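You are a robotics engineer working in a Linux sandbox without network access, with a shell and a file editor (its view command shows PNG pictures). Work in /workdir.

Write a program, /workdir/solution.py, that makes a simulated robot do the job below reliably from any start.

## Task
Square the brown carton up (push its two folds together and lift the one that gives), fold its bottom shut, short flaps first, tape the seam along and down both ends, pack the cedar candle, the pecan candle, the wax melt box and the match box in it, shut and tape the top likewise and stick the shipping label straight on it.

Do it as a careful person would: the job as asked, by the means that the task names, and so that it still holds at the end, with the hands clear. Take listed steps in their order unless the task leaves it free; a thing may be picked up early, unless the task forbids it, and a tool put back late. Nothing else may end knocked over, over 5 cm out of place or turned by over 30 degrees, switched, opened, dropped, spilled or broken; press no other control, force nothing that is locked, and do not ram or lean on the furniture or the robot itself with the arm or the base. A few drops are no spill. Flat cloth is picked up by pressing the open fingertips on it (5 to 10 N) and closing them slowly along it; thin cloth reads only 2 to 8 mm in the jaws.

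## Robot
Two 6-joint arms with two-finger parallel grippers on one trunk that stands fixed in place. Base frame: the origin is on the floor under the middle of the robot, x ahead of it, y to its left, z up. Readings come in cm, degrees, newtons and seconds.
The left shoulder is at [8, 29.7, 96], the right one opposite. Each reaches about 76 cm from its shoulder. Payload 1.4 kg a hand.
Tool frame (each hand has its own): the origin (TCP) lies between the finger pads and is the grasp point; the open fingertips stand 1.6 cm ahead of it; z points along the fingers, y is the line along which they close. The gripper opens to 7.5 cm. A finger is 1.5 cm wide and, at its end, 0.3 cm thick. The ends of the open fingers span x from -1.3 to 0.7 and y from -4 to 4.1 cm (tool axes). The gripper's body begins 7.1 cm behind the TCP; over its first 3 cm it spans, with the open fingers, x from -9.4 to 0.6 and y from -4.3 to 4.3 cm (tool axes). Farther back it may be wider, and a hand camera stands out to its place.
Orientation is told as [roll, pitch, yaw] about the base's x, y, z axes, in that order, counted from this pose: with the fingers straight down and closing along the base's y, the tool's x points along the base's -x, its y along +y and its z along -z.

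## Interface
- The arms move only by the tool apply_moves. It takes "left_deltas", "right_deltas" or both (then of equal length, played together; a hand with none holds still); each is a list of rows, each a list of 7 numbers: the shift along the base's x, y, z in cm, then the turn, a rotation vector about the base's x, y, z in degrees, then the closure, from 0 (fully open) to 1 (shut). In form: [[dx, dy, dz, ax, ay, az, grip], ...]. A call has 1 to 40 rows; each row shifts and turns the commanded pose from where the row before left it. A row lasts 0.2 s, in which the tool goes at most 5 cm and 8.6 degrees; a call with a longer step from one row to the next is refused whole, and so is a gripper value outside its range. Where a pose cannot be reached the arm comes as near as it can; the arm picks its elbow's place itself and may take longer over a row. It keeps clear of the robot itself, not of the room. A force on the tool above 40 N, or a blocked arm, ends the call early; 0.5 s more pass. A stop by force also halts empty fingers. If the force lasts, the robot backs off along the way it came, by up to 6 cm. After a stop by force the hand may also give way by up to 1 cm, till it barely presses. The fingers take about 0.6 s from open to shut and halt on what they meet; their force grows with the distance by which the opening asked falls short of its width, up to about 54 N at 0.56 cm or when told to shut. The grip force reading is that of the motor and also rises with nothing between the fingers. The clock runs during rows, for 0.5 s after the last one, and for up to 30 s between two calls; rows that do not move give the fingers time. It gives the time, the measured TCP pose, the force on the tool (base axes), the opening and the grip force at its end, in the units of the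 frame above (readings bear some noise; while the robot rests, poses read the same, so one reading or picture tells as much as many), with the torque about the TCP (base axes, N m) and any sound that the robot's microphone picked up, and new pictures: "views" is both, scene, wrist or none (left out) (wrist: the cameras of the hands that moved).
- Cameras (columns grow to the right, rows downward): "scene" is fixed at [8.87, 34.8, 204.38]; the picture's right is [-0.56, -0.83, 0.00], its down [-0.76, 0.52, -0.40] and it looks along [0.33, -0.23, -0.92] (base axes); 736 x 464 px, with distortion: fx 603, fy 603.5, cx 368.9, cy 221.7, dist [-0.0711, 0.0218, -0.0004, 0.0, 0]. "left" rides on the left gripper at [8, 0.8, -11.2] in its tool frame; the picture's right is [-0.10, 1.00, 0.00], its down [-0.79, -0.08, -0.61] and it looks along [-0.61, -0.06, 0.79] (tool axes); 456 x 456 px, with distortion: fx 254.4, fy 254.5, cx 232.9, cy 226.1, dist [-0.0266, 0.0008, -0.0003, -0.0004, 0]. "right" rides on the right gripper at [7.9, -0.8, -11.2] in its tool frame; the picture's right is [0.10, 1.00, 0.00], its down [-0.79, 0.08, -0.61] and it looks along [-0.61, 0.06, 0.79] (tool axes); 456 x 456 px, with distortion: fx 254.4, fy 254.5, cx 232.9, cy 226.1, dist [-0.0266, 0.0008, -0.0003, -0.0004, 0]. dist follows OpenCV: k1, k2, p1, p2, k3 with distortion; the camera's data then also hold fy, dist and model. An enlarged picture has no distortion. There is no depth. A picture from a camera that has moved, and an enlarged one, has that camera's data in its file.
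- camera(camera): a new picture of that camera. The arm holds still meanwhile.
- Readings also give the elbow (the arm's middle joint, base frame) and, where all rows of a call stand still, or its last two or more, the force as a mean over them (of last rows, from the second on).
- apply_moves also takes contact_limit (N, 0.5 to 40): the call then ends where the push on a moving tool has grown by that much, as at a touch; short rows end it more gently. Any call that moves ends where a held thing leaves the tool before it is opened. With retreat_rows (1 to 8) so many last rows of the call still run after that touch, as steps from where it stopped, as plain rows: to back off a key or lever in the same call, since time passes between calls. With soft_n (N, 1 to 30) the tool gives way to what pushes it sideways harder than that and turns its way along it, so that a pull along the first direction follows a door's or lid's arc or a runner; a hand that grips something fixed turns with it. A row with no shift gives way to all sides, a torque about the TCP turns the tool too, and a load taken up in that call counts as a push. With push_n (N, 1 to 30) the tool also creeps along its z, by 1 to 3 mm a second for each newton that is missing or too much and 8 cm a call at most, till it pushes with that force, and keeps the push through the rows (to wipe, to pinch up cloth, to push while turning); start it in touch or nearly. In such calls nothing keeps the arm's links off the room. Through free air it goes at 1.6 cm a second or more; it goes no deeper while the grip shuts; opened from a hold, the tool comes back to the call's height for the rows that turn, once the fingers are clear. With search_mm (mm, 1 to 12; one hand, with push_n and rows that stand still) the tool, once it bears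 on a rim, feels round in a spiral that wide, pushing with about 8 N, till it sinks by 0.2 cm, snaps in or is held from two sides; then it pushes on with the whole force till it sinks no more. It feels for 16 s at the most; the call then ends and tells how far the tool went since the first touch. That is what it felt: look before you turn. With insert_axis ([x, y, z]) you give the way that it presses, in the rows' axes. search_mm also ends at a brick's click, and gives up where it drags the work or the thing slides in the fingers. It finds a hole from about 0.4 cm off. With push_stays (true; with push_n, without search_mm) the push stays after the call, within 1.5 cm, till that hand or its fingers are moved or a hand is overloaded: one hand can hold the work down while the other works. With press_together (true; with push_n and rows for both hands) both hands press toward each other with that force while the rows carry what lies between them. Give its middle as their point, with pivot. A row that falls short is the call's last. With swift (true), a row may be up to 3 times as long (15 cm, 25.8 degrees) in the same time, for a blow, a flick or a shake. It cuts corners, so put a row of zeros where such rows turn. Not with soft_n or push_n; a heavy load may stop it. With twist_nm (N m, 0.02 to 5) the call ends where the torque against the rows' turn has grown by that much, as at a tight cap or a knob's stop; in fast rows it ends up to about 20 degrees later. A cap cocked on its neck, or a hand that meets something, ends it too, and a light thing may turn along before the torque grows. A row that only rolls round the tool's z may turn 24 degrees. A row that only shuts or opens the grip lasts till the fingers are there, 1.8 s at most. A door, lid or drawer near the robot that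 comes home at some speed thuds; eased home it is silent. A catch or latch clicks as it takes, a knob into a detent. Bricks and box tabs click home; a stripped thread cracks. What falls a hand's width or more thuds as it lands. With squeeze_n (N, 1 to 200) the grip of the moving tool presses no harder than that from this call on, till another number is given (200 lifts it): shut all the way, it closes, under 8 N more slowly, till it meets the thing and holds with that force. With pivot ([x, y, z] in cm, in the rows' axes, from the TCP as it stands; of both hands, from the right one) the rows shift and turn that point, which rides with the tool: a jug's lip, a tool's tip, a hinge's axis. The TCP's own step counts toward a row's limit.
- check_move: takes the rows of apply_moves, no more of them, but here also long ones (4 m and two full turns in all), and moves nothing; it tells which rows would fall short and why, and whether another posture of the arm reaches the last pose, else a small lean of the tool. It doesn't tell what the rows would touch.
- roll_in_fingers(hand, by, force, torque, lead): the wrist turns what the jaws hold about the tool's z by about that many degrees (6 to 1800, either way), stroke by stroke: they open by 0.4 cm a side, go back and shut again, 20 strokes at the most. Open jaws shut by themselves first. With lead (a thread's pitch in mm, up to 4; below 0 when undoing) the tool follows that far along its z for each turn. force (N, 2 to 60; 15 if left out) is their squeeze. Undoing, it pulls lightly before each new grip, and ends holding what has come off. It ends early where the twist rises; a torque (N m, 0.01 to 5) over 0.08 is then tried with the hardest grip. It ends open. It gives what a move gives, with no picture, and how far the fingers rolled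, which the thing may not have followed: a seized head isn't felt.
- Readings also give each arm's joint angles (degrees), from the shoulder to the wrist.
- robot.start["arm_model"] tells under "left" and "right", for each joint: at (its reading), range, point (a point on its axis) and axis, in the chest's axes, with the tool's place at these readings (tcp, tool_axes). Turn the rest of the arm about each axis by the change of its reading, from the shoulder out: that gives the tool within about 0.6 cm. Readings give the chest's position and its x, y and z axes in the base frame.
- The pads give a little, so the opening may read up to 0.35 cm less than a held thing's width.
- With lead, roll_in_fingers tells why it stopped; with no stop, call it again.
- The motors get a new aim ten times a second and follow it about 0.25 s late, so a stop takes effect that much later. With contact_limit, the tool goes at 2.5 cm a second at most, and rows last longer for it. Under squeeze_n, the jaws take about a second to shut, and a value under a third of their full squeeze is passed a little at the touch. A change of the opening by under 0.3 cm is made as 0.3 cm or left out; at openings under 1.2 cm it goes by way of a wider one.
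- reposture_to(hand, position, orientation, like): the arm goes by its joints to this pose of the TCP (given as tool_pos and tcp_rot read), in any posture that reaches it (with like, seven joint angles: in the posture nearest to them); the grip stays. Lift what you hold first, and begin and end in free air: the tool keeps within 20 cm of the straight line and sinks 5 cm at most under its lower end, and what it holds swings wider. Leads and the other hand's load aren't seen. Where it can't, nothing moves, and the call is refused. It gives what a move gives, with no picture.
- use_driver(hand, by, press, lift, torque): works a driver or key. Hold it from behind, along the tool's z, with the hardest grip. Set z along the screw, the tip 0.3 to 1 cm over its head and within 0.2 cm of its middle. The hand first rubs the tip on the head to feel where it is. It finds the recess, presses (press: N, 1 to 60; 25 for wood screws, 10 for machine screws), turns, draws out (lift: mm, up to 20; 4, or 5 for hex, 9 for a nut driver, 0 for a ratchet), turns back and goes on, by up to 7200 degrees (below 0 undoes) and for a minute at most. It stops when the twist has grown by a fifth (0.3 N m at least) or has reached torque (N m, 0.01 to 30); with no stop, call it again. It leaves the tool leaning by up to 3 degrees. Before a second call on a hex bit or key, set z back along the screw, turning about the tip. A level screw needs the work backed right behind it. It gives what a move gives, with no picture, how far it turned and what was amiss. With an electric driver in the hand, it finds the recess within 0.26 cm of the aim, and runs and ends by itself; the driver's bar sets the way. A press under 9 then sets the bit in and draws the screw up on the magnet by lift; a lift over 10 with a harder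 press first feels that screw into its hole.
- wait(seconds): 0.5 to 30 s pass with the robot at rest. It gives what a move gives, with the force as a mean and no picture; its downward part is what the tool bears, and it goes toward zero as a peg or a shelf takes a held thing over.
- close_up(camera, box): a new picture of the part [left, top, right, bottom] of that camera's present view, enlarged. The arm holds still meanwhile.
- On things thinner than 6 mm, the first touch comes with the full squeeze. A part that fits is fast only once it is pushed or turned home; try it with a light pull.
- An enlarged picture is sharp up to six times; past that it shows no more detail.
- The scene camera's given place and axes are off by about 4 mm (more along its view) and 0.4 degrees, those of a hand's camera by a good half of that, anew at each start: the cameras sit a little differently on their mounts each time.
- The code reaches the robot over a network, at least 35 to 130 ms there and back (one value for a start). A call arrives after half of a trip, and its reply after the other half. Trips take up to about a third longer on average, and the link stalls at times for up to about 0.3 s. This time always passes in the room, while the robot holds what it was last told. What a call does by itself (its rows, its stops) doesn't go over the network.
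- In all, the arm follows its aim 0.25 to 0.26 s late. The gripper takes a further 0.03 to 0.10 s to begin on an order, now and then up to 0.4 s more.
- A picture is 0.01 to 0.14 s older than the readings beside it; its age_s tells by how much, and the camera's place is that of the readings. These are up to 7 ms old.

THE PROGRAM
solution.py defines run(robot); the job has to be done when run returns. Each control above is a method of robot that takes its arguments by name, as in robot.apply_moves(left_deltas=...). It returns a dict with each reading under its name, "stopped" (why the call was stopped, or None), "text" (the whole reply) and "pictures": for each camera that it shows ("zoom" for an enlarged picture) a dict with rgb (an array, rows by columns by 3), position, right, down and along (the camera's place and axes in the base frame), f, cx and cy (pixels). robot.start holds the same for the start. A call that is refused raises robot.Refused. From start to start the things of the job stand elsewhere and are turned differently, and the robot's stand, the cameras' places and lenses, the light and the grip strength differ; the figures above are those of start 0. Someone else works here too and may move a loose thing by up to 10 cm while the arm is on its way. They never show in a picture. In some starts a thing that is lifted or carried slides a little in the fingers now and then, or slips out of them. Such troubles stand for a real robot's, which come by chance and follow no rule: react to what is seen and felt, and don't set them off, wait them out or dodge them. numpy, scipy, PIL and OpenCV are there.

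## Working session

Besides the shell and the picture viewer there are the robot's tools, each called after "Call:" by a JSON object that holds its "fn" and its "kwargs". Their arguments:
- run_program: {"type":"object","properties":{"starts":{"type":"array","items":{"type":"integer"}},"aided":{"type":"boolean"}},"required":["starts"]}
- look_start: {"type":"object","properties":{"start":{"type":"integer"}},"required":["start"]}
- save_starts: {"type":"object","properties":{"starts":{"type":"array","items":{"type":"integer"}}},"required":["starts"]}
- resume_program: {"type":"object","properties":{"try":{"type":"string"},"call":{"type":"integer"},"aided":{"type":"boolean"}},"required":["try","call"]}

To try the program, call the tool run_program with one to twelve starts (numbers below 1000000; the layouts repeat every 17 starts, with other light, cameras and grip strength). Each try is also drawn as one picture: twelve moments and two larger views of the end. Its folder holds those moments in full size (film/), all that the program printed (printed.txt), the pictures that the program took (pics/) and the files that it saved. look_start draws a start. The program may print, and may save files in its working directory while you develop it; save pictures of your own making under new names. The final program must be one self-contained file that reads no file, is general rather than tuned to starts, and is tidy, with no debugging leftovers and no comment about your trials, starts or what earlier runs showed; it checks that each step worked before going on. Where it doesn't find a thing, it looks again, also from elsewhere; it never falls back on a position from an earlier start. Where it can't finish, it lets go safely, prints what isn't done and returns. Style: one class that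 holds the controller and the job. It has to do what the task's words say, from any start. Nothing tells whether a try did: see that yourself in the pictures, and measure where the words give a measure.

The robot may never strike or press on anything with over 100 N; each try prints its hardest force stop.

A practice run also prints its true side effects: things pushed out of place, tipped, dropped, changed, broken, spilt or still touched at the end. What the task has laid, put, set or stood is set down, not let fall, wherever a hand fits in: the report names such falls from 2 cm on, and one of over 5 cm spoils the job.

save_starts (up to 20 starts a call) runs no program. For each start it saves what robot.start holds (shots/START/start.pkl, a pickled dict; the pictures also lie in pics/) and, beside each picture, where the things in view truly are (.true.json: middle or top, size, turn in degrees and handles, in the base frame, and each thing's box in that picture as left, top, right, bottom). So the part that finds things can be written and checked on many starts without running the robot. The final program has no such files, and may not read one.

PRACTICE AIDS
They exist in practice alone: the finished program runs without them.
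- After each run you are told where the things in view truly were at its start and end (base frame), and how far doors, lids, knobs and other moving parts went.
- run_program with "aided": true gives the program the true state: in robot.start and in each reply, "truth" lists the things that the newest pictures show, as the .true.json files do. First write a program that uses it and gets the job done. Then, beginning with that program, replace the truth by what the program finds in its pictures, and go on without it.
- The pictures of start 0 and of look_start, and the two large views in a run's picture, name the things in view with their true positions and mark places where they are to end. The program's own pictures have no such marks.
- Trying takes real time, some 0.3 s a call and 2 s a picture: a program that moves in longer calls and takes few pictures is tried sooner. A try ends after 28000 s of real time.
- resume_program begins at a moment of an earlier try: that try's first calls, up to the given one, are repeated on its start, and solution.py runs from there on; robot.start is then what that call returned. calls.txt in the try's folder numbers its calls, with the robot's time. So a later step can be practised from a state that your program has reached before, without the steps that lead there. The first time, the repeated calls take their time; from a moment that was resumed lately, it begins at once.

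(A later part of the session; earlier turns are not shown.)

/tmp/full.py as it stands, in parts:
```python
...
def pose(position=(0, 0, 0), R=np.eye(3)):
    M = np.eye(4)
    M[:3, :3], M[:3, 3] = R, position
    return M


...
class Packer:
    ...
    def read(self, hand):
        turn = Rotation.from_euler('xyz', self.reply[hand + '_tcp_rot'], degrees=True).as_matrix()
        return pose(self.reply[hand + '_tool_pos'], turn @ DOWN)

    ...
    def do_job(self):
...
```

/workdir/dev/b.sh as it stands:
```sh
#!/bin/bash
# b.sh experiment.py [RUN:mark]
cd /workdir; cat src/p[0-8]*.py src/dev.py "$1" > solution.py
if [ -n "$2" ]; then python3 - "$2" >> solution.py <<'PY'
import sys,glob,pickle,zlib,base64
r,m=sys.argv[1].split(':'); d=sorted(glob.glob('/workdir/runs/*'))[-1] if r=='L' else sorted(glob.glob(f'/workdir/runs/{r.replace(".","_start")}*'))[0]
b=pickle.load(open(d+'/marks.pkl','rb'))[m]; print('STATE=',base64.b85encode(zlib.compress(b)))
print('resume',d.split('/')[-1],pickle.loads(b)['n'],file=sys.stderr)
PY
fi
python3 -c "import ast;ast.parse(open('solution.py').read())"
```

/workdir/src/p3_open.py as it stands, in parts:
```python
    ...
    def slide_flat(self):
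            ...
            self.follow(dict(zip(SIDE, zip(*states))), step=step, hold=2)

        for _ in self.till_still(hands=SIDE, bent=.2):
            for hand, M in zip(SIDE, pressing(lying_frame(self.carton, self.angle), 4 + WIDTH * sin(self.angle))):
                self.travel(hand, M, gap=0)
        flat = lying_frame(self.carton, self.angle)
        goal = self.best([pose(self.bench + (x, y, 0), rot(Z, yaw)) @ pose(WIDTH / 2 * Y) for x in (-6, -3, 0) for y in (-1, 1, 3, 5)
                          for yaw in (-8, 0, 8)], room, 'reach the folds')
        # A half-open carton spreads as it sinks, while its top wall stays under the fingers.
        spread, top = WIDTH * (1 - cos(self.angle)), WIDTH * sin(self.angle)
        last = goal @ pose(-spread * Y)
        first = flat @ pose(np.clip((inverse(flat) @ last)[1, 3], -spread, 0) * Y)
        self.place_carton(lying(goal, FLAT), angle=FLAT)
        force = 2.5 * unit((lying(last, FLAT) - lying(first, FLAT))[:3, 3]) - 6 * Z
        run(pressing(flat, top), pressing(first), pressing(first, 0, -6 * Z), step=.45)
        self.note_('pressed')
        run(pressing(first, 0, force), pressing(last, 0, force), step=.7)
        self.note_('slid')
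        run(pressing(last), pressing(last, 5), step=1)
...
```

```bash
cd /workdir && ls; ls -d runs/10[6-9]* 2>/dev/null | head -40; grep -n "def lying_frame" -A12 src/*.py; grep -n "^def lying" -A8 src/*.py; cat src/dev.py
```

```text
bak
dev
pics
runs
shots
solution.py
src
start0
runs/106_start230
runs/107_start226
runs/108_start231
runs/108_start232
runs/108_start233
runs/108_start234
runs/108_start235
runs/108_start236
runs/108_start237
runs/108_start238
runs/108_start239
runs/108_start240
runs/108_start241
runs/108_start242
runs/109_start204
src/p0_geom.py:369:def lying_frame(K, angle):
src/p0_geom.py-370-    """The frame of the front wall on which the carton lies."""
src/p0_geom.py-371-    return K @ inverse(lying(np.eye(4), angle))
src/p0_geom.py-372-
src/p0_geom.py-373-
src/p0_geom.py-374-def carry_path(start, end, corners, count=12):
src/p0_geom.py-375-    """Carton poses from start to end with its length level and, unless it stands and slides, its lowest corner off the table."""
src/p0_geom.py-376-    path, yaw = [], wrap(heading(end[:, 0]) - heading(start[:, 0]))
src/p0_geom.py-377-    lift = 1.2 * (quarters(start) % 2 or quarters(end) % 2)
src/p0_geom.py-378-    for s in np.linspace(0, 1, count):
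src/p0_geom.py-379-        K = blend(start, turned(end, end[:3, 3], Z, -yaw), s)
src/p0_geom.py-380-        K = turned(K, K[:3, 3], Z, s * yaw)
src/p0_geom.py-381-        path.append(shifted(K, (TABLE + lift * min(1, 6 * s, 6 - 6 * s) - apply(K, corners)[:, 2].min()) * Z))
src/p0_geom.py:364:def lying(flat, angle):
src/p0_geom.py-365-    """The carton's pose while it lies on its front wall, whose frame has x toward the top flaps."""
src/p0_geom.py-366-    return flat @ pose((0, -WIDTH / 2 * cos(angle), CARD + WIDTH / 2 * sin(angle)), np.column_stack([Y, Z, X]))
src/p0_geom.py-367-
src/p0_geom.py-368-
src/p0_geom.py:369:def lying_frame(K, angle):
src/p0_geom.py-370-    """The frame of the front wall on which the carton lies."""
src/p0_geom.py-371-    return K @ inverse(lying(np.eye(4), angle))
src/p0_geom.py-372-
src/p0_geom.py-373-
src/p0_geom.py-374-def carry_path(start, end, corners, count=12):
src/p0_geom.py-375-    """Carton poses from start to end with its length level and, unless it stands and slides, its lowest corner off the table."""
src/p0_geom.py-376-    path, yaw = [], wrap(heading(end[:, 0]) - heading(start[:, 0]))
src/p0_geom.py-377-    lift = 1.2 * (quarters(start) % 2 or quarters(end) % 2)

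# ================= development only =================
import pickle,time
np.set_printoptions(precision=2, suppress=True, linewidth=200)
KPTS={'brown carton':('centre',(0,-7.42,0)),'brown carton back wall':('centre',(0,7.42,0)),'brown carton left wall':('centre',(10.68,0,0)),'brown carton right wall':('centre',(-10.68,0,0))}
for _e,_s in (('top',1),('bottom',-1)):
    for _n,_p in (('front',(0,-7.42,5.1)),('back',(0,7.42,5.1)),('left',(10.68,0,4.7)),('right',(-10.68,0,4.7))): KPTS[f'brown carton {_n} {_e} flap']=('pivot',(_p[0],_p[1],_s*_p[2]))
OFF={0:(0,0),1:(-10,-5),2:(5,-5),3:(5,5),4:(0,5),5:(5,-5),6:(-5,0),7:(-5,0),8:(-10,-5),9:(-10,0),10:(0,-5),11:(-5,-5),12:(-5,5),13:(-5,5),14:(-10,-5),15:(0,-5),16:(0,10)}
def rpy(r,p,y): return Rotation.from_euler('xyz',[r,p,y],degrees=True).as_matrix()@DOWN
def fm(v,n=1): return '['+' '.join(f'{round(float(x),n)+0.:.{n}f}' if n else str(int(round(x))) for x in np.ravel(v))+']'
def blank(p): return {**p,'rgb':np.zeros_like(p['rgb'])}
class Dev(Packer):
    pics=False; verbose=True
    def __init__(s,robot):
        s.T={}; s.now={}; s.n=0; s.dry=type(robot).__name__=='Dry'; s.log=[]; s.marks={}; s.robot=robot
        if 'STATE' in globals():
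            import base64,zlib; s.__dict__.update(pickle.loads(zlib.decompress(base64.b85decode(STATE))))
        else: s.note(robot.start); super().__init__(robot)
        if s.dry: robot.ctl=s
        s.__dict__.setdefault('upto',0); s.__dict__.setdefault('card',CARD_TINT); s.setbacks=0; s.__dict__.setdefault('label_hold',None); s.__dict__.setdefault('unsure',set()); s.brief=[]; s.t0=time.time(); s.stop=99; s.troubles=0
    def skip_(s,k): return k<s.upto or k>=s.stop
    def done_(s,k):
        s.upto=k+1; s.mark(f's{k+1}'); s.brief.append(f"s{k+1}={s.n}/{s.reply['t']:.0f}")
        if k==1 and s.T and not s.dry: s.report_survey()
        s.dump()
    def trouble_(s,e):
        import traceback; s.troubles+=1; s.brief.append(f'[#{s.n} {type(e).__name__[:3]} {e}]')
        print(); print(''.join(traceback.format_tb(e.__traceback__)[-5:]) if type(e) is not RuntimeError else '>'.join(f.name for f in traceback.extract_tb(e.__traceback__)))
        s.mark(f'e{s.troubles}')
        if s.troubles>=s.patience: raise KeyboardInterrupt
    patience=4
    def dump(s):
        if not s.dry: pickle.dump(s.log,open('replies.pkl','wb')); pickle.dump(s.marks,open('marks.pkl','wb'))
    def mark(s,name):
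        st={k:v for k,v in s.__dict__.items() if k not in('robot','log','marks','dry','overviews','pics','verbose','patience','note_')}
        st['reply']={k:v for k,v in s.reply.items() if k not in('pictures','text')}
        st['scene']=blank(s.scene); st['lenses']={h:blank(p) for h,p in s.lenses.items()}
        s.marks[name]=pickle.dumps(st); print(f'\n@{name}={s.n} t{s.reply["t"]:.0f}',end=' ')
    def note(s,r):
        if r.get('truth'): s.now={t['name']:t for t in r['truth']}; s.T.update(s.now)
    def call(s,name,**a):
        try: r=super().call(name,**a)
        except s.robot.Refused as e: print('REFUSED',name,e); s.n+=1; raise
        s.n+=1; s.note(r); s.log.append({'n':s.n,'call':name,**{k:v for k,v in r.items() if k not in('pictures','text')}})
        short=[(k[:5],r[k]) for k in r if 'out of reach' in k]
        if r.get('stopped') or short: print(f'  #{s.n} STOP',(r.get('stopped') or '')[8:85],short or '')
        for k in r:
            if k=='heard' or 'leant' in k: print(f'  #{s.n} NOTE',k,str(r[k])[:60]); s.brief+=[f"#{s.n}:{k[:16] if k!='heard' else str(r[k])[:12]}"]*(not any(w in str(r[k]) for w in('rip','snap')))
        if r.get('stopped') or short: s.brief.append(f"#{s.n}:"+str(r.get('stopped') or short[0][1]).split(': ')[1][4:34])
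        return r
    def placed(s,camera,picture):
        p=super().placed(camera,picture)
        if s.log and not s.dry and picture['rgb'].any() and picture is not s.scene and picture['rgb'] is not s.lenses.get(camera,s.scene)['rgb']:
            s.log[-1]['pic']={**p,'rgb':cv2.imencode('.jpg',p['rgb'],[1,96,cv2.IMWRITE_JPEG_SAMPLING_FACTOR,cv2.IMWRITE_JPEG_SAMPLING_FACTOR_444])[1]}
            s.log[-1]['st']=dict(cam=camera,K=s.carton,folds=dict(s.folds),angle=s.angle,M={h:s.measured(h) for h in SIDE},grip=getattr(s,'grip',None))
        return p
    def ang(s,n): return s.now.get('brown carton '+n,{}).get('now')
    def lw(s): return s.ang('left wall') or s.ang('right wall') or (180-s.ang('back wall') if s.ang('back wall') else 90)
    def K(s):
        th=s.lw(); a=[];b=[]
        for t in s.now.values():
            if t['name'] in KPTS: k,p=KPTS[t['name']]; a.append((p[0]-p[1]*cos(th),p[1]*sin(th),p[2])); b.append(t[k])
        a=np.array(a,float);b=np.array(b,float)
        if len(a)<3 or np.linalg.svd(a-a.mean(0))[1][1]<3: return None
        R=Rotation.align_vectors(b-b.mean(0),a-a.mean(0))[0].as_matrix()
        return pose(b.mean(0)-R@a.mean(0),R)
    def state(s):
        o=sorted(''.join(w[0] for w in n.split()[2:4])+f"{t['now']:.0f}" for n,t in s.now.items() if 'flap' in n and abs(t['now'])>2.5)
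        K=s.K()
        if K is not None: o.append(f"w{s.lw():.0f} K{fm(K[:3,3])} x{heading(K[:3,0]):.0f}"+(f" tilt{fm(K[2,:3],2)}" if np.abs(K[2,:3]).max()<.9995 else ''))
        return ' '.join(o)
    def seen_(s,q,n):
        K=s.K(); e=''
        if K is not None: e=f'err{fm(s.carton[:3,3]-K[:3,3])}{wrap(heading(s.carton[:,0])-heading(K[:,0])):.0f},{s.angle-s.lw():.0f}'
        if s.verbose: print(f'#{s.n} saw q{q:.2f}/{n}',' '.join(f'{w[0]}{"tb"[e_<0]}{a:.0f}' for (w,e_),a in s.folds.items() if 3<a and a not in(90,92)),e,'|',s.changed())
    def say(s,tag,hs=tuple(SIDE),extra=''):
        o=f'#{s.n} {tag}'
        for h in hs: o+=f" |{h[0]} {fm(s.tip(h))} F{fm(s.force(h),0)}"+(f' g{s.gap(h):.1f}' if s.gap(h)>.05 else '')
        print(o,extra)
    def snap(s,tag,p=None,half=20,hs=tuple(SIDE)):
        p=s.carton[:3,3] if p is None else p
        pic=s.picture('scene',box_corners(pose(p),vec(half,half,half/2))*1.); s.say(tag,hs,s.changed()); return pic
    def note_(s,tag,*extra,hs=tuple(SIDE),p=None,half=15):
        if s.pics and not s.dry: s.snap(f'{tag}'+''.join(' '+fm(e) for e in extra),p,half,hs)
    def log_(s,what,o,room):
        o=np.array(o,float)
        if s.verbose: print(f'<{what}:',(fm(o[:3,3])+f'{heading(o[:,0]):.0f}') if o.shape==(4,4) else fm(o,0),fm(room)[1:-1]+'>',end=' ')
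    tight=[]
    def tight_(s,r,st): s.tight=s.tight[-40:]+[(r,st)]
    def changed(s):
        now=s.state(); was=getattr(s,'was',''); s.was=now
        import re; sp=lambda t: re.findall(r'[^ \[]+(?:\[[^\]]*\])?',t)
        return ' '.join(w for w in sp(now) if w not in sp(was))
    def tapes(s): return ' '.join(str({k:v for k,v in t.items() if k not in('box',)}) for n,t in s.now.items() if 'tape' in n and 'gun' not in n)
    def rep(s,tag,S):
        if s.dry or not s.pics: return
        s.picture('scene',box_corners(pose(S[:3,3]),vec(20,20,8))); L=inverse(S)@s.measured('left')@inverse(s.grip)
        K=s.K(); o=''
        if K is not None:
            e=np.sign(K[2,2]); d=s.shift if hasattr(s,'shift') else vec(.6,.55,0)
            H=gun_true(s,shifted(s.measured('left')@inverse(s.grip),-d)); T=inverse(seam_frame(K,e))@H
            o=f"true{fm(apply(T,ROLLER))} l{np.degrees(np.arctan2(T[0,0],-T[2,0])):.0f} s{np.degrees(np.arcsin(T[2,2])):.0f} y{np.degrees(np.arcsin(T[0,2])):.0f}"
        print(f'#{s.n}',tag,fm(apply(L,ROLLER)),o,'F',fm(S[:3,:3].T@s.force('left'),0),s.changed())
    def irep(s,name,grip,M=None):
        if s.dry or not s.pics: return
        s.picture('left'); t=s.now.get(name); me=s.measured('left')@inverse(grip)
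        print(f'#{s.n}',name[:3],'at',fm(apply(inverse(s.carton),me[:3,3])),'err',t and fm(me[:3,3]-t['centre']),t and t.get('tilt'),'lag',fm(s.lag('left')),'F',fm(s.force('left'),0),f"g{s.gap('left')}",s.changed())
    def inside(s,seen=()):
        K=s.K(); tr=lambda n: f"={fm(apply(inverse(K),s.now[n]['centre']))}t{s.now[n].get('tilt',0):.0f}" if K is not None and n in s.now else ''
        print(f'#{s.n}',*[f"{n[:3]}{'?'*(n not in seen)}{fm(M[:2,3])}{heading(M[:,0]):.0f}"+tr(n) for n,M in s.packed.items()])
    def gunH(s):
        g=s.T['red tape gun']; R=rot(Z,g['yaw']); return pose(vec(*g['centre'])+R@vec(-2.4,-1.7,0),R)
    def report_survey(s):
        T=s.T; o=[f"edge {s.edge} board {fm(s.world['board'][0][:2,3]-(9.2,0))} {s.world['board'][1][1]:.0f} bench {fm(s.bench[:2],0)}"]
        if 'red tape gun' in T: H=s.gunH(); o.append(f"gun{fm(s.gun[:2,3]-H[:2,3])}{heading(s.gun[:,0])-heading(H[:,0]):.0f}")
        for n,M in [*s.items.items(),('shipping label',s.label)]:
            if n in T: o.append(n[:3]+fm(M[:2,3]-T[n]['centre'][:2])+('' if 'candle' in n else f"{wrap(heading(M[:,0])-T[n]['yaw'],90):.0f}"))
        print(*o,'cloth' in s.world and fm(s.world['cloth'][0][:2,3]-s.world['cloth'][1][:2],0))
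def gun_true(c,H0):
    g=c.now.get('red tape gun')
    if c.dry or not g: return H0
    def H(p): return pose(H0[:3,3]+p[:3],Rotation.from_rotvec(p[3:],degrees=True).as_matrix()@H0[:3,:3])
    def res(p):
        M=H(p)
        return np.r_[(apply(M,(2.4,1.7,0))-g['centre'])/.04,(apply(M,(-6.95,0,0))-g['handles'][0])/.04,wrap(heading(M[:,0])-g['yaw'])*np.hypot(*M[:2,0])/.3,(np.degrees(np.arccos(M[2,2]))-g['tilt'])/.3,p[3:]/15]
    return H(least_squares(res,np.zeros(6)).x)
def run(robot):
    import contextlib
    c=(DryDev if type(robot).__name__=='Dry' else Dev)(robot)
    try:
        with (contextlib.redirect_stdout(open('log.txt','w',buffering=1)) if globals().get('QUIET') and not c.dry else contextlib.nullcontext()): experiment(c)
    except KeyboardInterrupt: pass
    finally:
        c.dump(); print(*c.brief,f'real {time.time()-c.t0:.0f}')
class DryDev(Dev):
    def look_at_carton(s,*a,**k): return .8
    def see_items(s,p,names=tuple(ITEMS),r=0): return list(names)
    def get_bearings(s): pass
    def see_label_held(s): return label_grip(*s.label_hold)
    def see_gun(s,p): return True
    def see_packed(s,n):
        s.packed[n]=pose((BERTHS[n][0],BERTHS[n][1]+BERTHS[n][2]*s.__dict__.setdefault('sh',[]).count(n),FLOOR+ITEMS[n][2][2]/2)); s.sh.append(n); return True
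    def see_grip(s): pass
    def tape_lies(s,*a): super().tape_lies(*a); return True
    def gripped(s,*a): return True
    def holds(s,*a): return True
    def crease(s,f): super().crease(f); s.place_carton(s.carton,{f:92})
    def bend_over(s,f): super().bend_over(f); s.place_carton(shifted(turned(s.carton,s.carton[:3,3],Z,6),(1.6,-4.5,0)),angle=90)
    def see_label(s,p): return True
    def see_lying(s): pass
    def survey(s):
        i=s.robot.layout; ox,oy=OFF[i]; T=pickle.load(open(f'/workdir/dev/T{i}.pkl','rb')); s.T.update(T)
        s.world['table']=(pose((80+ox,0,56)),vec(50,120,20)); s.edge=30+ox
        s.world['board']=(pose((64.5+ox+9.2,7+oy,89.1),rot(Y,35)),vec(.3,22,16))
        l=T['shipping label']; s.label=pose(l['centre'],rot(Z,l['yaw']+90)); s.world['feeder'], s.world['feeder label'] = (s.label @ pose((2.55, 0, -3.8)), vec(5.75, 5.8, 3.7)), (s.label, LABEL_HALF)
        for n in ITEMS: s.place_item(n,pose(T[n]['centre'],rot(Z,T[n]['yaw'])))
        s.world['tray']=(pose((*np.mean([M[:2,3] for M in s.items.values()],0),76.6),s.items['wax melt box'][:3,:3]),vec(9.5,8.5,.6))
        s.world['cloth']=(pose((45+ox,72+oy,79.5)),vec(9,13,3.5))
        s.place_gun(s.gunH() if 'red tape gun' in T else pose((46+ox,48.5+oy,78.9),rot(Z,-3)))
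        s.place_carton(lying(pickle.load(open('/workdir/dev/FL.pkl','rb'))[i],FLAT)); s.bench=vec(s.edge+17.3,s.carton[1,3],TABLE)
        for h in SIDE: s.park(h)
```

```bash
cd /workdir && python3 - <<'E'
import re
p='src/p3_open.py'; s=open(p).read()
s=s.replace("""        # A half-open carton spreads as it sinks, while its top wall stays under the fingers.
""","""        # A half-open carton spreads to both sides as it sinks.
""").replace("last = goal @ pose(-spread * Y)","last = goal @ pose(-spread / 2 * Y)")
open(p,'w').write(s)
E
cat dev/full.py; cat > dev/e2.py <<'E'
QUIET=True
def experiment(c):
    c.stop=3; c.do_job()
E
dev/b.sh dev/e2.py; cat src/p8_job.py | head -120
```

```text
QUIET=True
def experiment(c):
    c.do_job()

    # ---- labelling

    def label_spot(self):
        """Where the label goes: lengthwise on the carton's top, a little beside the seam."""
        return seam_frame(self.carton, 1) @ pose((0, LABEL_ASIDE, .1))

    def take_label(self):
        """Pinches the end of the label that juts out of the feeder, and lifts it off. Style: the fingers' dip, roll and turn."""
        def pinch(style, along=0., up=0.):
            return label_end(self.label @ pose((along, 0, up)), style[0]) @ label_grip(*style[1:])

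        def room(style):
            taking = [pinch(style, -2, 3), pinch(style, -1.2), pinch(style), pinch(style, 3, 13)]
            laying = [label_end(self.label_spot(), LABEL_DIP, raised) @ label_grip(*style[1:]) for raised in (50, 5)]
            least = min(1.2, self.room('right', taking, 3.5, ('arm', 'feeder')), self.room('right', laying, 0, ('arm', 'carton')))
            return least - ((style[0] - 20) / 28) ** 3 - .05 * style[1] - .005 * abs(style[2])

        styles = list(itertools.product(range(25, 56, 5), (1, -1), (-50, -35, -20, 0, 20, 35, 50)))
        style, before = self.best(styles, room, 'take the label'), self.label
        self.travel('right', pinch(style, -2, 3), gap=3.5)
        if not self.see_label(self.picture('scene', box_corners(before, (18, 18, 1)))):
            self.seek('right', self.see_label, [before[:3, 3]] * 2, 'label', 36)
            self.travel('right', pinch(style, -2, 3), gap=3.5)
        if steps_between(before, self.label, 1.5, 8) > 1:
            raise RuntimeError('the label has been moved')
        self.move('right', pinch(style, -1.2 - 1.5 * cos(2 * style[0]).clip(0), 2))
        self.reach('right', pinch(style, -1.2 - 1.5 * cos(2 * style[0]).clip(0)))
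        self.reach('right', pinch(style))
        self.note_('round', hs=['right'], p=self.label[:3, 3])
        for gap in (2, 0):
            self.move('right', shifted(self.aim['right'], (1 - cos(style[0])) * Z), gap=gap, step=.3, hold=3, squeeze_n=200)
            self.note_('shut', hs=['right'], p=self.label[:3, 3])
        self.move('right', pinch(style, 0, 3), pinch(style, 1.5, 7), pinch(style, 3, 13), step=.8)
        self.label_hold = style[1:]
        self.load['right'] = moved_balls(inverse(label_grip(*style[1:])), np.insert(hanging_label(LABEL_DROOP + 10), 3, 1, axis=1))

    def see_label_held(self):
        """Sees how the label hangs from the fingers. Gives the hand's pose in the frame of its pinched end."""
        M = self.measured('right')
        shape = lambda p: apply(M @ inverse(label_grip(*self.label_hold, p[:3])), hanging_label(LABEL_DROOP + p[3]))
        face = np.concatenate(np.linspace(*np.split(shape(np.zeros(4)), 2), 12)[1:-1])
        middle, normal = face.mean(0), np.linalg.svd(face - face.mean(0))[2][2]
        for camera in 'scene', 'left':
            if camera in SIDE:
                self.look_over(camera, middle, 24)
            picture = self.picture(camera, None if camera in SIDE else box_corners(pose(self.tip('right')), (14, 14, 6)))
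            edge_on = abs(unit(picture['position'] - middle) @ normal) < sin(20)
            if edge_on and camera == 'scene':
                continue
            fits = [fit_outline(picture, outline, shape, vec(.6, .6, 8, 8)) for outline in blobs(picture, 'white')]
            fits = [p[:3] for p, misfit in sorted(fits, key=lambda fit: fit[1]) if misfit < .2 and np.abs(p[:2]).max() < 3]
            white = seen_at(picture, colour_masks(picture, 'white')[0].astype(np.uint8), face).mean()
            self.log_('held', 100 * white, fits[0] if fits else [])
            if fits or white > .5:
                return label_grip(*self.label_hold, *fits[:1])
        self.label_hold, self.load['right'] = None, NO_LOAD
        raise RuntimeError('the label is not in the hand')

    def dabbing_pose(self, style, along, aside, height, push=0.):
        """The left hand's command for its shut fingertips over the label. Style: their roll, and their lean along and across it."""
        spot = self.label_spot()
        M = spot @ tip_pose(vec(along, aside, height), rot(Y, style[1]) @ rot(X, -style[2]) @ rot(Z, style[0]) @ DOWN)
        return loaded('left', M, -push * Z) if push else M

    def dabbing_style(self, alongs, asides):
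        places = list(itertools.product(alongs, asides, (0, 3)))
        room = lambda style: self.room('left', [self.dabbing_pose(style, *place) for place in places], 0, ['carton'])
        return self.best(list(itertools.product(range(0, 360, 45), (0, 15, 30), (0, 15, 30))),
                         lambda style: min(4, room(style)) - .02 * sum(style[1:]), 'press the label on')

    def lay_label(self):
        """Sets the label's far end on the carton, swings it down, and pins it while the right fingers slide out from under it."""
        if self.label_hold is None:
            self.stand_carton(self.work_place(1), 5)
            self.park('left', self.carton[:3, 3])
            self.take_label()
        for _ in self.till_still():
            self.travel('right', shifted(label_end(self.label_spot(), LABEL_DIP, 45), 4 * Z) @ label_grip(*self.label_hold))
        grip = self.see_label_held()
        laying = lambda raised, *step: label_end(self.label_spot() @ pose(step), LABEL_DIP, raised) @ grip
        for raised, up in (45, 2), (43, 0), (30, 0), (17, 0), (6, 0):
            self.reach('right', laying(raised, 0, 0, up), .5)
        self.label_hold, self.load['right'] = None, NO_LOAD
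        try:
            style = self.dabbing_style([3.5], [0])
            self.travel('left', self.dabbing_pose(style, 3.5, 0, 2.5), gap=0)
            self.move('left', self.dabbing_pose(style, 3.5, 0, 0), self.dabbing_pose(style, 3.5, 0, 0, DAB), step=.7)
        except RuntimeError as trouble:
            print(f'The label is let go unpinned: {trouble}.')
        self.note_('pinned')
        self.move('right', shifted(self.aim['right'], .4 * Z), gap=1.5, hold=3)
        self.move('right', laying(6, -4, 0, .5), step=.4)
        self.note_('out')
        self.move('left', self.measured('left'), shifted(self.measured('left'), 3 * Z), step=1)

    def press_label(self):
        """Dabs the label down all over, and sees that it lies flat and straight."""
        self.park('right', self.carton[:3, 3])
        style = self.dabbing_style((-5, 5), (-2.4, 2.4))
        for lane, aside in enumerate((0, 2.4, -2.4)):
            alongs = np.linspace(4.8, -4.8, 7) * (-1) ** lane
            for _ in self.till_still():
                self.travel('left', self.dabbing_pose(style, alongs[0], aside, 3), gap=0)
            dabs = [self.dabbing_pose(style, along, aside, *stage) for along in alongs
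                    for stage in ((2, 0), (2, 0), (0, 0), (0, DAB), (0, DAB), (0, 0), (2, 0))]
            self.move('left', *(shifted(M, self.lag('left') * (.5, .5, 0)) for M in dabs), step=1.2)
        self.park('left', self.carton[:3, 3])
        self.carton_moved()
        spot = self.label_spot()
        M = self.spot_label(self.picture('scene', box_corners(spot, (14, 12, 1))), spot, 4)
        self.log_('label lies', [] if M is None else inverse(spot) @ M, 0)
        if (M is None or abs(wrap(heading(M[:, 0]) - heading(spot[:, 0]), 180)) > 6) and not self.dry:
            raise RuntimeError('the label does not lie straight on the carton')

    # ---- the job

    def clear_hands(self):
        for hand in sorted(SIDE, key=lambda hand: -self.tip(hand)[2]):
            self.park(hand, None if self.carton is None else self.carton[:3, 3])
```

Call:
{"fn": "run_program", "kwargs": {"starts": [240,223,224,204,206,221], "aided": true}}

```text
start 240: the program ran to its end; ended at 156 s after 87 calls; force stops 0; side effects: none; picture: runs/110_start240/film.png
truly, at the start (base frame, cm): brown carton middle [52.1, 3.2, 76.2], turned -102.0 degrees; cedar candle middle [63.1, 30.2, 78.3], turned -89.0 degrees; brown carton inside top [47.7, 4.1, 83.6], turned -102.0 degrees; pecan candle middle [55.4, 21.1, 78.3], turned -89.0 degrees; wax melt box middle [63.4, 21.2, 77.8], turned -89.0 degrees; match box middle [55.1, 30.2, 77.5], turned -89.0 degrees; shipping label middle [54.4, -29.1, 83.5], turned -95.0 degrees; brown carton back bottom flap middle [40.6, -9.3, 77.1], turned to 0.0 degrees (shut 90.0, open 0.0); brown carton front bottom flap middle [43.5, 4.9, 76.2], turned to 0.0 degrees (shut 90.0, open 0.0); brown carton back wall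 middle [49.2, -11.0, 77.1], turned to 178.0 degrees (shut 90.0, open 0.0); brown carton left bottom flap middle [44.5, 8.0, 76.8], turned to 0.0 degrees (shut 90.0, open 0.0); brown carton left wall middle [52.7, 6.4, 76.8], turned to 2.0 degrees (shut 90.0, open 0.0); brown carton back top flap middle [57.7, -12.8, 77.1], turned to 0.0 degrees (shut 90.0, open 0.0); teal t-shirt middle [49.1, 63.9, 79.1], its own corners (two of the hem, then the upper outer ends) [[45.9, 62.8, 76.9], [48.5, 62.2, 76.1], [54.9, 55.3, 76.1], [46.4, 73.9, 76.2]], the middle of its top edge [53.4, 65.6, 76.2], 21% lying open; brown carton front top flap middle [60.7, 1.4, 76.2], turned to 0.0 degrees (shut 90.0, open 0.0); red tape gun middle [53.8, 44.3, 78.9], turned 1.0 degrees
truly, at the end (base frame, cm): brown carton middle [43.3, -1.9, 76.2], turned -87.0 degrees; cedar candle middle [63.1, 30.2, 78.3], turned -89.0 degrees; pecan candle middle [55.4, 21.1, 78.3], turned -89.0 degrees; wax melt box middle [63.4, 21.2, 77.8], turned -89.0 degrees; match box middle [55.1, 30.2, 77.5], turned -89.0 degrees; shipping label middle [54.4, -29.1, 83.5], turned -95.0 degrees; brown carton back wall middle [43.3, -2.5, 91.0], turned to 92.5 degrees (shut 90.0, open 0.0); brown carton back bottom flap middle [34.6, -3.0, 91.0], turned to -0.0 degrees (shut 90.0, open 0.0); brown carton back top flap middle [52.0, -2.0, 91.0], turned to 0.0 degrees (shut 90.0, open 0.0); brown carton right wall middle [43.9, -12.8, 83.6], turned to 87.5 degrees (shut 90.0, open 0.0); brown carton right bottom flap middle [35.5, -13.3, 83.6], turned to -0.3 degrees (shut 90.0, open 0.0); brown carton right top flap middle [52.2, -12.4, 83.6], turned to -0.1 degrees (shut 90.0, open 0.0); brown carton left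 wall middle [42.7, 8.5, 83.6], turned to 87.5 degrees (shut 90.0, open 0.0); brown carton left bottom flap middle [34.3, 8.0, 83.6], turned to -0.0 degrees (shut 90.0, open 0.0); brown carton front bottom flap middle [34.5, -2.4, 76.3], turned to 1.3 degrees (shut 90.0, open 0.0); brown carton left top flap middle [51.0, 9.0, 83.6], turned to 0.0 degrees (shut 90.0, open 0.0)
truly, parts that move: brown carton back bottom flap turns from 90 (shut) to 0 (open) degrees: 0 at the start, 0 to 0 on the way, -0 at the end; brown carton front bottom flap turns from 90 (shut) to 0 (open) degrees: 0 at the start, 0 to 3 on the way, 1.3 at the end; brown carton back wall turns from 90 (shut) to 0 (open) degrees: 178 at the start, 45 to 178 on the way, 92.5 at the end; brown carton left bottom flap turns from 90 (shut) to 0 (open) degrees: 0 at the start, 0 to 0 on the way, -0 at the end; brown carton left wall turns from 90 (shut) to 0 (open) degrees: 2 at the start, 2 to 135 on the way, 87.5 at the end; brown carton back top flap turns from 90 (shut) to 0 (open) degrees: 0 at the start, 0 to 0 on the way, 0 at the end; brown carton front top flap turns from 90 (shut) to 0 (open) degrees: 0 at the start, 0 to 0.1 on the way, 0.1 at the end; brown carton left top flap turns from 90 (shut) to 0 (open) degrees: 0 at the start, 0 to 0 on the way, 0 at the end
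s1=31/52 s2=40/66 s3=87/156 real 175

start 223: the program ran to its end; ended at 156 s after 85 calls; force stops 0; side effects: none; picture: runs/110_start223/film.png
truly, at the start (base frame, cm): cedar candle middle [63.1, 30.2, 78.3], turned -89.0 degrees; brown carton inside top [47.7, 4.1, 83.6], turned -102.0 degrees; pecan candle middle [55.4, 21.1, 78.3], turned -89.0 degrees; wax melt box middle [63.4, 21.2, 77.8], turned -89.0 degrees; match box middle [55.1, 30.2, 77.5], turned -89.0 degrees; shipping label middle [54.4, -29.1, 83.5], turned -95.0 degrees; brown carton back bottom flap middle [40.6, -9.3, 77.1], turned to 0.0 degrees (shut 90.0, open 0.0); brown carton left bottom flap middle [44.5, 8.0, 76.8], turned to 0.0 degrees (shut 90.0, open 0.0); brown carton front bottom flap middle [43.5, 4.9, 76.2], turned to 0.0 degrees (shut 90.0, open 0.0); brown carton back wall middle [49.2, -11.0, 77.1], turned to 178.0 degrees (shut 90.0, open 0.0); brown carton left wall middle [52.7, 6.3, 76.8], turned to 2.0 degrees (shut 90.0, open 0.0); order tray middle [59.1, 25.7, 76.6], turned -89.0 degrees; red tape gun middle [53.8, 44.3, 78.9], turned 1.0 degrees; brown carton back top flap middle [57.7, -12.8, 77.1], turned to 0.0 degrees (shut 90.0, open 0.0); brown carton left top flap middle [60.9, 4.7, 76.8], turned to 0.0 degrees (shut 90.0, open 0.0); brown carton front top flap middle [60.7, 1.4, 76.2], turned to 0.0 degrees (shut 90.0, open 0.0)
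truly, at the end (base frame, cm): brown carton middle [44.1, -2.5, 76.2], turned -84.0 degrees; cedar candle middle [63.1, 30.2, 78.3], turned -89.0 degrees; pecan candle middle [55.4, 21.1, 78.3], turned -89.0 degrees; wax melt box middle [63.4, 21.2, 77.8], turned -89.0 degrees; match box middle [55.1, 30.2, 77.5], turned -89.0 degrees; shipping label middle [54.4, -29.1, 83.5], turned -95.0 degrees; brown carton back wall middle [44.1, -2.9, 91.0], turned to 91.8 degrees (shut 90.0, open 0.0); brown carton back bottom flap middle [35.4, -3.9, 91.0], turned to -0.0 degrees (shut 90.0, open 0.0); brown carton back top flap middle [52.8, -2.0, 91.0], turned to -0.0 degrees (shut 90.0, open 0.0); brown carton right wall middle [45.3, -13.4, 83.6], turned to 88.2 degrees (shut 90.0, open 0.0); brown carton right bottom flap middle [36.9, -14.3, 83.6], turned to -1.0 degrees (shut 90.0, open 0.0); brown carton right top flap middle [53.6, -12.4, 83.6], turned to -0.0 degrees (shut 90.0, open 0.0); brown carton left wall middle [42.9, 7.9, 83.6], turned to 88.2 degrees (shut 90.0, open 0.0); brown carton left bottom flap middle [34.6, 7.0, 83.6], turned to -0.0 degrees (shut 90.0, open 0.0); brown carton left top flap middle [51.2, 8.8, 83.6], turned to -0.0 degrees (shut 90.0, open 0.0); brown carton front bottom flap middle [35.3, -3.5, 76.3], turned to 1.3 degrees (shut 90.0, open 0.0)
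truly, parts that move: brown carton back bottom flap turns from 90 (shut) to 0 (open) degrees: 0 at the start, 0 to 0 on the way, -0 at the end; brown carton left bottom flap turns from 90 (shut) to 0 (open) degrees: 0 at the start, 0 to 0 on the way, -0 at the end; brown carton front bottom flap turns from 90 (shut) to 0 (open) degrees: 0 at the start, 0 to 4.2 on the way, 1.3 at the end; brown carton back wall turns from 90 (shut) to 0 (open) degrees: 178 at the start, 45 to 178 on the way, 91.8 at the end; brown carton left wall turns from 90 (shut) to 0 (open) degrees: 2 at the start, 2 to 135 on the way, 88.2 at the end; brown carton back top flap turns from 90 (shut) to 0 (open) degrees: 0 at the start, 0 to 0 on the way, -0 at the end; brown carton left top flap turns from 90 (shut) to 0 (open) degrees: 0 at the start, 0 to 0 on the way, -0 at the end; brown carton front top flap turns from 90 (shut) to 0 (open) degrees: 0 at the start, 0 to 0.2 on the way, 0.2 at the end
s1=31/53 s2=40/66 s3=85/156 real 174

start 224: the program ran to its end; ended at 135 s after 73 calls; force stops 0; side effects: none; picture: runs/110_start224/film.png
truly, at the start (base frame, cm): cedar candle middle [62.6, 40.3, 78.3], turned -90.0 degrees; brown carton inside top [42.9, 11.1, 83.6], turned -95.0 degrees; pecan candle middle [54.7, 31.4, 78.3], turned -90.0 degrees; wax melt box middle [62.7, 31.3, 77.8], turned -90.0 degrees; match box middle [54.6, 40.5, 77.5], turned -90.0 degrees; shipping label middle [53.7, -23.6, 83.5], turned -103.0 degrees; brown carton back bottom flap middle [37.3, -3.0, 77.1], turned to 0.0 degrees (shut 90.0, open 0.0); brown carton back wall middle [46.1, -3.8, 77.1], turned to 178.0 degrees (shut 90.0, open 0.0); brown carton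 front bottom flap middle [38.6, 11.4, 76.2], turned to 0.0 degrees (shut 90.0, open 0.0); brown carton left bottom flap middle [39.3, 14.7, 76.8], turned to 0.0 degrees (shut 90.0, open 0.0); brown carton back top flap middle [54.8, -4.5, 77.1], turned to 0.0 degrees (shut 90.0, open 0.0); brown carton left wall middle [47.6, 13.9, 76.8], turned to 2.0 degrees (shut 90.0, open 0.0); brown carton front top flap middle [56.1, 9.9, 76.2], turned to 0.0 degrees (shut 90.0, open 0.0); label feeder middle [56.2, -24.1, 79.7], turned -103.0 degrees; brown carton left top flap middle [56.0, 13.2, 76.8], turned to 0.0 degrees (shut 90.0, open 0.0); teal t-shirt middle [49.1, 73.9, 79.1], its own corners (two of the hem, then the upper outer ends) [[45.9, 72.8, 76.9], [48.5, 72.1, 76.1], [54.9, 65.3, 76.1], [46.4, 83.9, 76.2]], the middle of its top edge [53.5, 75.6, 76.2], 21% lying open
truly, at the end (base frame, cm): brown carton middle [46.9, -0.7, 76.2], turned -89.0 degrees; cedar candle middle [62.6, 40.3, 78.3], turned -90.0 degrees; pecan candle middle [54.7, 31.4, 78.3], turned -90.0 degrees; wax melt box middle [62.7, 31.3, 77.8], turned -90.0 degrees; match box middle [54.6, 40.5, 77.5], turned -90.0 degrees; shipping label middle [53.7, -23.6, 83.5], turned -103.0 degrees; brown carton back wall middle [46.9, -1.2, 91.0], turned to 92.1 degrees (shut 90.0, open 0.0); brown carton back bottom flap middle [38.1, -1.4, 91.0], turned to 0.4 degrees (shut 90.0, open 0.0); brown carton back top flap middle [55.6, -1.0, 91.0], turned to 0.0 degrees (shut 90.0, open 0.0); brown carton right wall middle [47.1, -11.7, 83.6], turned to 87.9 degrees (shut 90.0, open 0.0); brown carton right bottom flap middle [38.7, -11.9, 83.6], turned to -1.0 degrees (shut 90.0, open 0.0);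 brown carton right top flap middle [55.5, -11.5, 83.6], turned to -0.0 degrees (shut 90.0, open 0.0); brown carton left wall middle [46.6, 9.7, 83.6], turned to 87.9 degrees (shut 90.0, open 0.0); brown carton left bottom flap middle [38.3, 9.4, 83.6], turned to 1.4 degrees (shut 90.0, open 0.0); brown carton front bottom flap middle [38.1, -0.9, 76.2], turned to 0.4 degrees (shut 90.0, open 0.0); brown carton left top flap middle [55.0, 9.9, 83.6], turned to 0.0 degrees (shut 90.0, open 0.0)
truly, parts that move: brown carton back bottom flap turns from 90 (shut) to 0 (open) degrees: 0 at the start, 0 to 0.4 on the way, 0.4 at the end; brown carton back wall turns from 90 (shut) to 0 (open) degrees: 178 at the start, 45 to 178 on the way, 92.1 at the end; brown carton front bottom flap turns from 90 (shut) to 0 (open) degrees: 0 at the start, 0 to 0.4 on the way, 0.4 at the end; brown carton left bottom flap turns from 90 (shut) to 0 (open) degrees: 0 at the start, 0 to 1.9 on the way, 1.4 at the end; brown carton back top flap turns from 90 (shut) to 0 (open) degrees: 0 at the start, 0 to 0 on the way, 0 at the end; brown carton left wall turns from 90 (shut) to 0 (open) degrees: 2 at the start, 2 to 135 on the way, 87.9 at the end; brown carton front top flap turns from 90 (shut) to 0 (open) degrees: 0 at the start, 0 to 0.3 on the way, 0.3 at the end; brown carton left top flap turns from 90 (shut) to 0 (open) degrees: 0 at the start, 0 to 0 on the way, 0 at the end
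s1=31/55 s2=40/67 s3=73/135 real 149

start 204: the program ran to its end; ended at 221 s after 117 calls; force stops 2, the hardest at 44 N; side effects: none; picture: runs/110_start204/film.png
truly, at the start (base frame, cm): brown carton middle [46.5, 7.2, 76.2], turned -90.0 degrees; cedar candle middle [57.5, 34.5, 78.3], turned -90.0 degrees; brown carton inside top [42.0, 7.2, 83.6], turned -90.0 degrees; pecan candle middle [49.7, 25.5, 78.3], turned -90.0 degrees; wax melt box middle [57.7, 25.5, 77.8], turned -90.0 degrees; match box middle [49.5, 34.6, 77.5], turned -90.0 degrees; shipping label middle [50.9, -29.5, 83.5], turned -90.0 degrees; brown carton back bottom flap middle [37.7, -7.3, 77.1], turned to 0.0 degrees (shut 90.0, open 0.0); brown carton front bottom flap middle [37.7, 7.2, 76.2], turned to 0.0 degrees (shut 90.0, open 0.0); brown carton left bottom flap middle [38.1, 10.5, 76.8], turned to 0.0 degrees (shut 90.0, open 0.0); brown carton back wall middle [46.5, -7.3, 77.1], turned to 178.0 degrees (shut 90.0, open 0.0); brown carton left wall middle [46.5, 10.5, 76.8], turned to 2.0 degrees (shut 90.0, open 0.0); teal t-shirt middle [44.1, 68.9, 79.1], its own corners (two of the hem, then the upper outer ends) [[40.9, 67.8, 76.9], [43.5, 67.1, 76.1], [49.9, 60.3, 76.1], [41.4, 78.9, 76.2]], the middle of its top edge [48.5, 70.6, 76.2], 21% lying open; brown carton back top flap middle [55.3, -7.3, 77.1], turned to 0.0 degrees (shut 90.0, open 0.0); red tape gun middle [50.0, 48.5, 78.9], turned 0.0 degrees; brown carton front top flap middle [55.3, 7.2, 76.2], turned to 0.0 degrees (shut 90.0, open 0.0)
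truly, at the end (base frame, cm): brown carton middle [44.0, -3.0, 76.2], turned -78.0 degrees; cedar candle middle [57.5, 34.5, 78.3], turned -90.0 degrees; brown carton inside top [39.6, -3.9, 83.6], turned -78.0 degrees; pecan candle middle [49.7, 25.5, 78.3], turned -90.0 degrees; wax melt box middle [57.7, 25.5, 77.8], turned -90.0 degrees; match box middle [49.5, 34.6, 77.5], turned -90.0 degrees; shipping label middle [50.9, -29.5, 83.5], turned -90.0 degrees; brown carton back wall middle [44.1, -3.4, 91.0], turned to 91.9 degrees (shut 90.0, open 0.0); brown carton back bottom flap middle [35.5, -5.2, 91.1], turned to -0.8 degrees (shut 90.0, open 0.0); brown carton back top flap middle [52.7, -1.6, 91.0], turned to 0.1 degrees (shut 90.0, open 0.0); brown carton right wall middle [46.2, -13.7, 83.6], turned to 88.1 degrees (shut 90.0, open 0.0); brown carton right bottom flap middle [38.0, -15.3, 83.6], turned to 1.4 degrees (shut 90.0, open 0.0); brown carton right top flap middle [54.4, -11.9, 83.6], turned to 0.1 degrees (shut 90.0, open 0.0); brown carton left wall middle [41.8, 7.3, 83.6], turned to 88.1 degrees (shut 90.0, open 0.0); brown carton left bottom flap middle [33.7, 5.5, 83.6], turned to 0.0 degrees (shut 90.0, open 0.0); brown carton front bottom flap middle [35.4, -4.8, 76.2], turned to 0.0 degrees (shut 90.0, open 0.0)
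truly, parts that move: brown carton back bottom flap turns from 90 (shut) to 0 (open) degrees: 0 at the start, -1 to 0.4 on the way, -0.8 at the end; brown carton front bottom flap turns from 90 (shut) to 0 (open) degrees: 0 at the start, -0.5 to 1.8 on the way, 0 at the end; brown carton left bottom flap turns from 90 (shut) to 0 (open) degrees: 0 at the start, 0 to 1 on the way, 0 at the end; brown carton back wall turns from 90 (shut) to 0 (open) degrees: 178 at the start, 45 to 178 on the way, 91.9 at the end; brown carton left wall turns from 90 (shut) to 0 (open) degrees: 2 at the start, 2 to 135 on the way, 88.1 at the end; brown carton back top flap turns from 90 (shut) to 0 (open) degrees: 0 at the start, 0 to 0.1 on the way, 0.1 at the end; brown carton front top flap turns from 90 (shut) to 0 (open) degrees: 0 at the start, 0 to 0.4 on the way, 0.4 at the end; brown carton left top flap turns from 90 (shut) to 0 (open) degrees: 0 at the start, 0 to 0 on the way, 0 at the end
s1=31/55 s2=40/74 #73:force on the tool passed its l #74:force on the tool passed its l s3=117/221 real 258

start 206: the program ran to its end; ended at 165 s after 90 calls; force stops 0; side effects: none; picture: runs/110_start206/film.png
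truly, at the start (base frame, cm): brown carton middle [52.1, 3.2, 76.2], turned -102.0 degrees; cedar candle middle [63.1, 30.2, 78.3], turned -89.0 degrees; brown carton inside top [47.7, 4.1, 83.6], turned -102.0 degrees; pecan candle middle [55.4, 21.1, 78.3], turned -89.0 degrees; wax melt box middle [63.4, 21.2, 77.8], turned -89.0 degrees; match box middle [55.1, 30.2, 77.5], turned -89.0 degrees; shipping label middle [54.4, -29.1, 83.5], turned -95.0 degrees; brown carton back bottom flap middle [40.6, -9.3, 77.1], turned to 0.0 degrees (shut 90.0, open 0.0); brown carton back wall middle [49.2, -11.0, 77.1], turned to 178.0 degrees (shut 90.0, open 0.0); brown carton front bottom flap middle [43.5, 4.9, 76.2], turned to 0.0 degrees (shut 90.0, open 0.0); brown carton left bottom flap middle [44.5, 8.0, 76.8], turned to 0.0 degrees (shut 90.0, open 0.0); brown carton back top flap middle [57.7, -12.8, 77.1], turned to 0.0 degrees (shut 90.0, open 0.0); brown carton left wall middle [52.7, 6.4, 76.8], turned to 2.0 degrees (shut 90.0, open 0.0); teal t-shirt middle [49.1, 63.9, 79.1], its own corners (two of the hem, then the upper outer ends) [[45.9, 62.8, 76.9], [48.5, 62.2, 76.1], [54.9, 55.3, 76.1], [46.4, 73.9, 76.2]], the middle of its top edge [53.4, 65.6, 76.2], 21% lying open; label feeder middle [57.0, -29.3, 79.7], turned -95.0 degrees; red tape gun middle [53.8, 44.3, 78.9], turned 1.0 degrees
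truly, at the end (base frame, cm): brown carton middle [43.6, -2.1, 76.2], turned -84.0 degrees; cedar candle middle [63.1, 30.2, 78.3], turned -89.0 degrees; pecan candle middle [55.4, 21.1, 78.3], turned -89.0 degrees; wax melt box middle [63.4, 21.2, 77.8], turned -89.0 degrees; match box middle [55.1, 30.2, 77.5], turned -89.0 degrees; shipping label middle [54.4, -29.1, 83.5], turned -95.0 degrees; brown carton back wall middle [43.7, -2.5, 91.0], turned to 91.7 degrees (shut 90.0, open 0.0); brown carton back bottom flap middle [35.0, -3.4, 91.0], turned to -0.0 degrees (shut 90.0, open 0.0); brown carton back top flap middle [52.4, -1.5, 91.0], turned to -0.0 degrees (shut 90.0, open 0.0); brown carton right wall middle [44.8, -12.9, 83.6], turned to 88.3 degrees (shut 90.0, open 0.0); brown carton right bottom flap middle [36.5, -13.9, 83.6], turned to -1.3 degrees (shut 90.0, open 0.0); brown carton right top flap middle [53.1, -12.0, 83.6], turned to -0.0 degrees (shut 90.0, open 0.0); brown carton left wall middle [42.5, 8.4, 83.6], turned to 88.3 degrees (shut 90.0, open 0.0); brown carton left bottom flap middle [34.1, 7.4, 83.6], turned to -0.0 degrees (shut 90.0, open 0.0); brown carton left top flap middle [50.8, 9.3, 83.6], turned to -0.0 degrees (shut 90.0, open 0.0); brown carton front bottom flap middle [34.9, -3.0, 76.3], turned to 1.3 degrees (shut 90.0, open 0.0)
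truly, parts that move: brown carton back bottom flap turns from 90 (shut) to 0 (open) degrees: 0 at the start, 0 to 0 on the way, -0 at the end; brown carton back wall turns from 90 (shut) to 0 (open) degrees: 178 at the start, 45 to 178 on the way, 91.7 at the end; brown carton front bottom flap turns from 90 (shut) to 0 (open) degrees: 0 at the start, 0 to 5.3 on the way, 1.3 at the end; brown carton left bottom flap turns from 90 (shut) to 0 (open) degrees: 0 at the start, 0 to 0 on the way, -0 at the end; brown carton back top flap turns from 90 (shut) to 0 (open) degrees: 0 at the start, 0 to 0 on the way, -0 at the end; brown carton left wall turns from 90 (shut) to 0 (open) degrees: 2 at the start, 2 to 135 on the way, 88.3 at the end; brown carton front top flap turns from 90 (shut) to 0 (open) degrees: 0 at the start, 0 to 0.5 on the way, 0.5 at the end; brown carton left top flap turns from 90 (shut) to 0 (open) degrees: 0 at the start, 0 to 0 on the way, -0 at the end
s1=31/52 s2=40/66 s3=90/165 real 188

start 221: the program ran to its end; ended at 118 s after 63 calls; force stops 0; side effects: order carton right bottom is still touched; order carton back bottom is still touched; picture: runs/110_start221/film.png
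truly, at the start (base frame, cm): brown carton middle [46.5, 7.2, 76.2], turned -90.0 degrees; cedar candle middle [57.5, 34.5, 78.3], turned -90.0 degrees; brown carton inside top [42.0, 7.2, 83.6], turned -90.0 degrees; pecan candle middle [49.7, 25.5, 78.3], turned -90.0 degrees; wax melt box middle [57.7, 25.5, 77.8], turned -90.0 degrees; match box middle [49.5, 34.6, 77.5], turned -90.0 degrees; shipping label middle [50.9, -29.5, 83.5], turned -90.0 degrees; brown carton back bottom flap middle [37.7, -7.3, 77.1], turned to 0.0 degrees (shut 90.0, open 0.0); brown carton front bottom flap middle [37.7, 7.2, 76.2], turned to 0.0 degrees (shut 90.0, open 0.0); brown carton back wall middle [46.5, -7.3, 77.1], turned to 178.0 degrees (shut 90.0, open 0.0); brown carton left bottom flap middle [38.1, 10.5, 76.8], turned to 0.0 degrees (shut 90.0, open 0.0); order tray middle [53.5, 30.0, 76.6], turned -90.0 degrees; brown carton left wall middle [46.5, 10.5, 76.8], turned to 2.0 degrees (shut 90.0, open 0.0); brown carton back top flap middle [55.3, -7.3, 77.1], turned to 0.0 degrees (shut 90.0, open 0.0); red tape gun middle [50.0, 48.5, 78.9], turned 0.0 degrees; brown carton left top flap middle [54.9, 10.5, 76.8], turned to 0.0 degrees (shut 90.0, open 0.0)
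truly, at the end (base frame, cm): brown carton middle [46.5, -7.8, 79.2], turned -90.0 degrees; cedar candle middle [57.5, 34.5, 78.3], turned -90.0 degrees; brown carton inside top [42.2, -5.8, 86.4], turned -90.0 degrees; pecan candle middle [49.7, 25.5, 78.3], turned -90.0 degrees; wax melt box middle [57.7, 25.5, 77.8], turned -90.0 degrees; match box middle [49.5, 34.6, 77.5], turned -90.0 degrees; shipping label middle [50.9, -29.5, 83.5], turned -90.0 degrees; brown carton left bottom flap middle [38.2, 2.7, 83.9], turned to 1.4 degrees (shut 90.0, open 0.0); brown carton right bottom flap middle [38.4, -18.1, 89.6], turned to -4.7 degrees (shut 90.0, open 0.0); brown carton left wall middle [46.6, 2.8, 83.7], turned to 76.3 degrees (shut 90.0, open 0.0); brown carton right wall middle [46.7, -17.8, 89.5], turned to 76.3 degrees (shut 90.0, open 0.0); brown carton back bottom flap middle [38.0, -7.1, 94.2], turned to -1.2 degrees (shut 90.0, open 0.0); brown carton back wall middle [46.8, -7.1, 94.0], turned to 103.7 degrees (shut 90.0, open 0.0); brown carton right top flap middle [55.1, -17.7, 89.3], turned to -0.0 degrees (shut 90.0, open 0.0); brown carton left top flap middle [54.9, 2.8, 83.5], turned to 0.0 degrees (shut 90.0, open 0.0); brown carton front bottom flap middle [37.7, -7.8, 79.3], turned to 0.2 degrees (shut 90.0, open 0.0)
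truly, parts that move: brown carton back bottom flap turns from 90 (shut) to 0 (open) degrees: 0 at the start, -1.2 to 0 on the way, -1.2 at the end; brown carton front bottom flap turns from 90 (shut) to 0 (open) degrees: 0 at the start, 0 to 0.2 on the way, 0.2 at the end; brown carton back wall turns from 90 (shut) to 0 (open) degrees: 178 at the start, 50.8 to 178 on the way, 103.7 at the end; brown carton left bottom flap turns from 90 (shut) to 0 (open) degrees: 0 at the start, 0 to 4.1 on the way, 1.4 at the end; brown carton left wall turns from 90 (shut) to 0 (open) degrees: 2 at the start, 2 to 129.2 on the way, 76.3 at the end; brown carton back top flap turns from 90 (shut) to 0 (open) degrees: 0 at the start, 0 to 0 on the way, 0 at the end; brown carton left top flap turns from 90 (shut) to 0 (open) degrees: 0 at the start, 0 to 0 on the way, 0 at the end; brown carton front top flap turns from 90 (shut) to 0 (open) degrees: 0 at the start, 0 to 0 on the way, 0 at the end
s1=31/54 s2=40/73 s3=63/118 real 128
```

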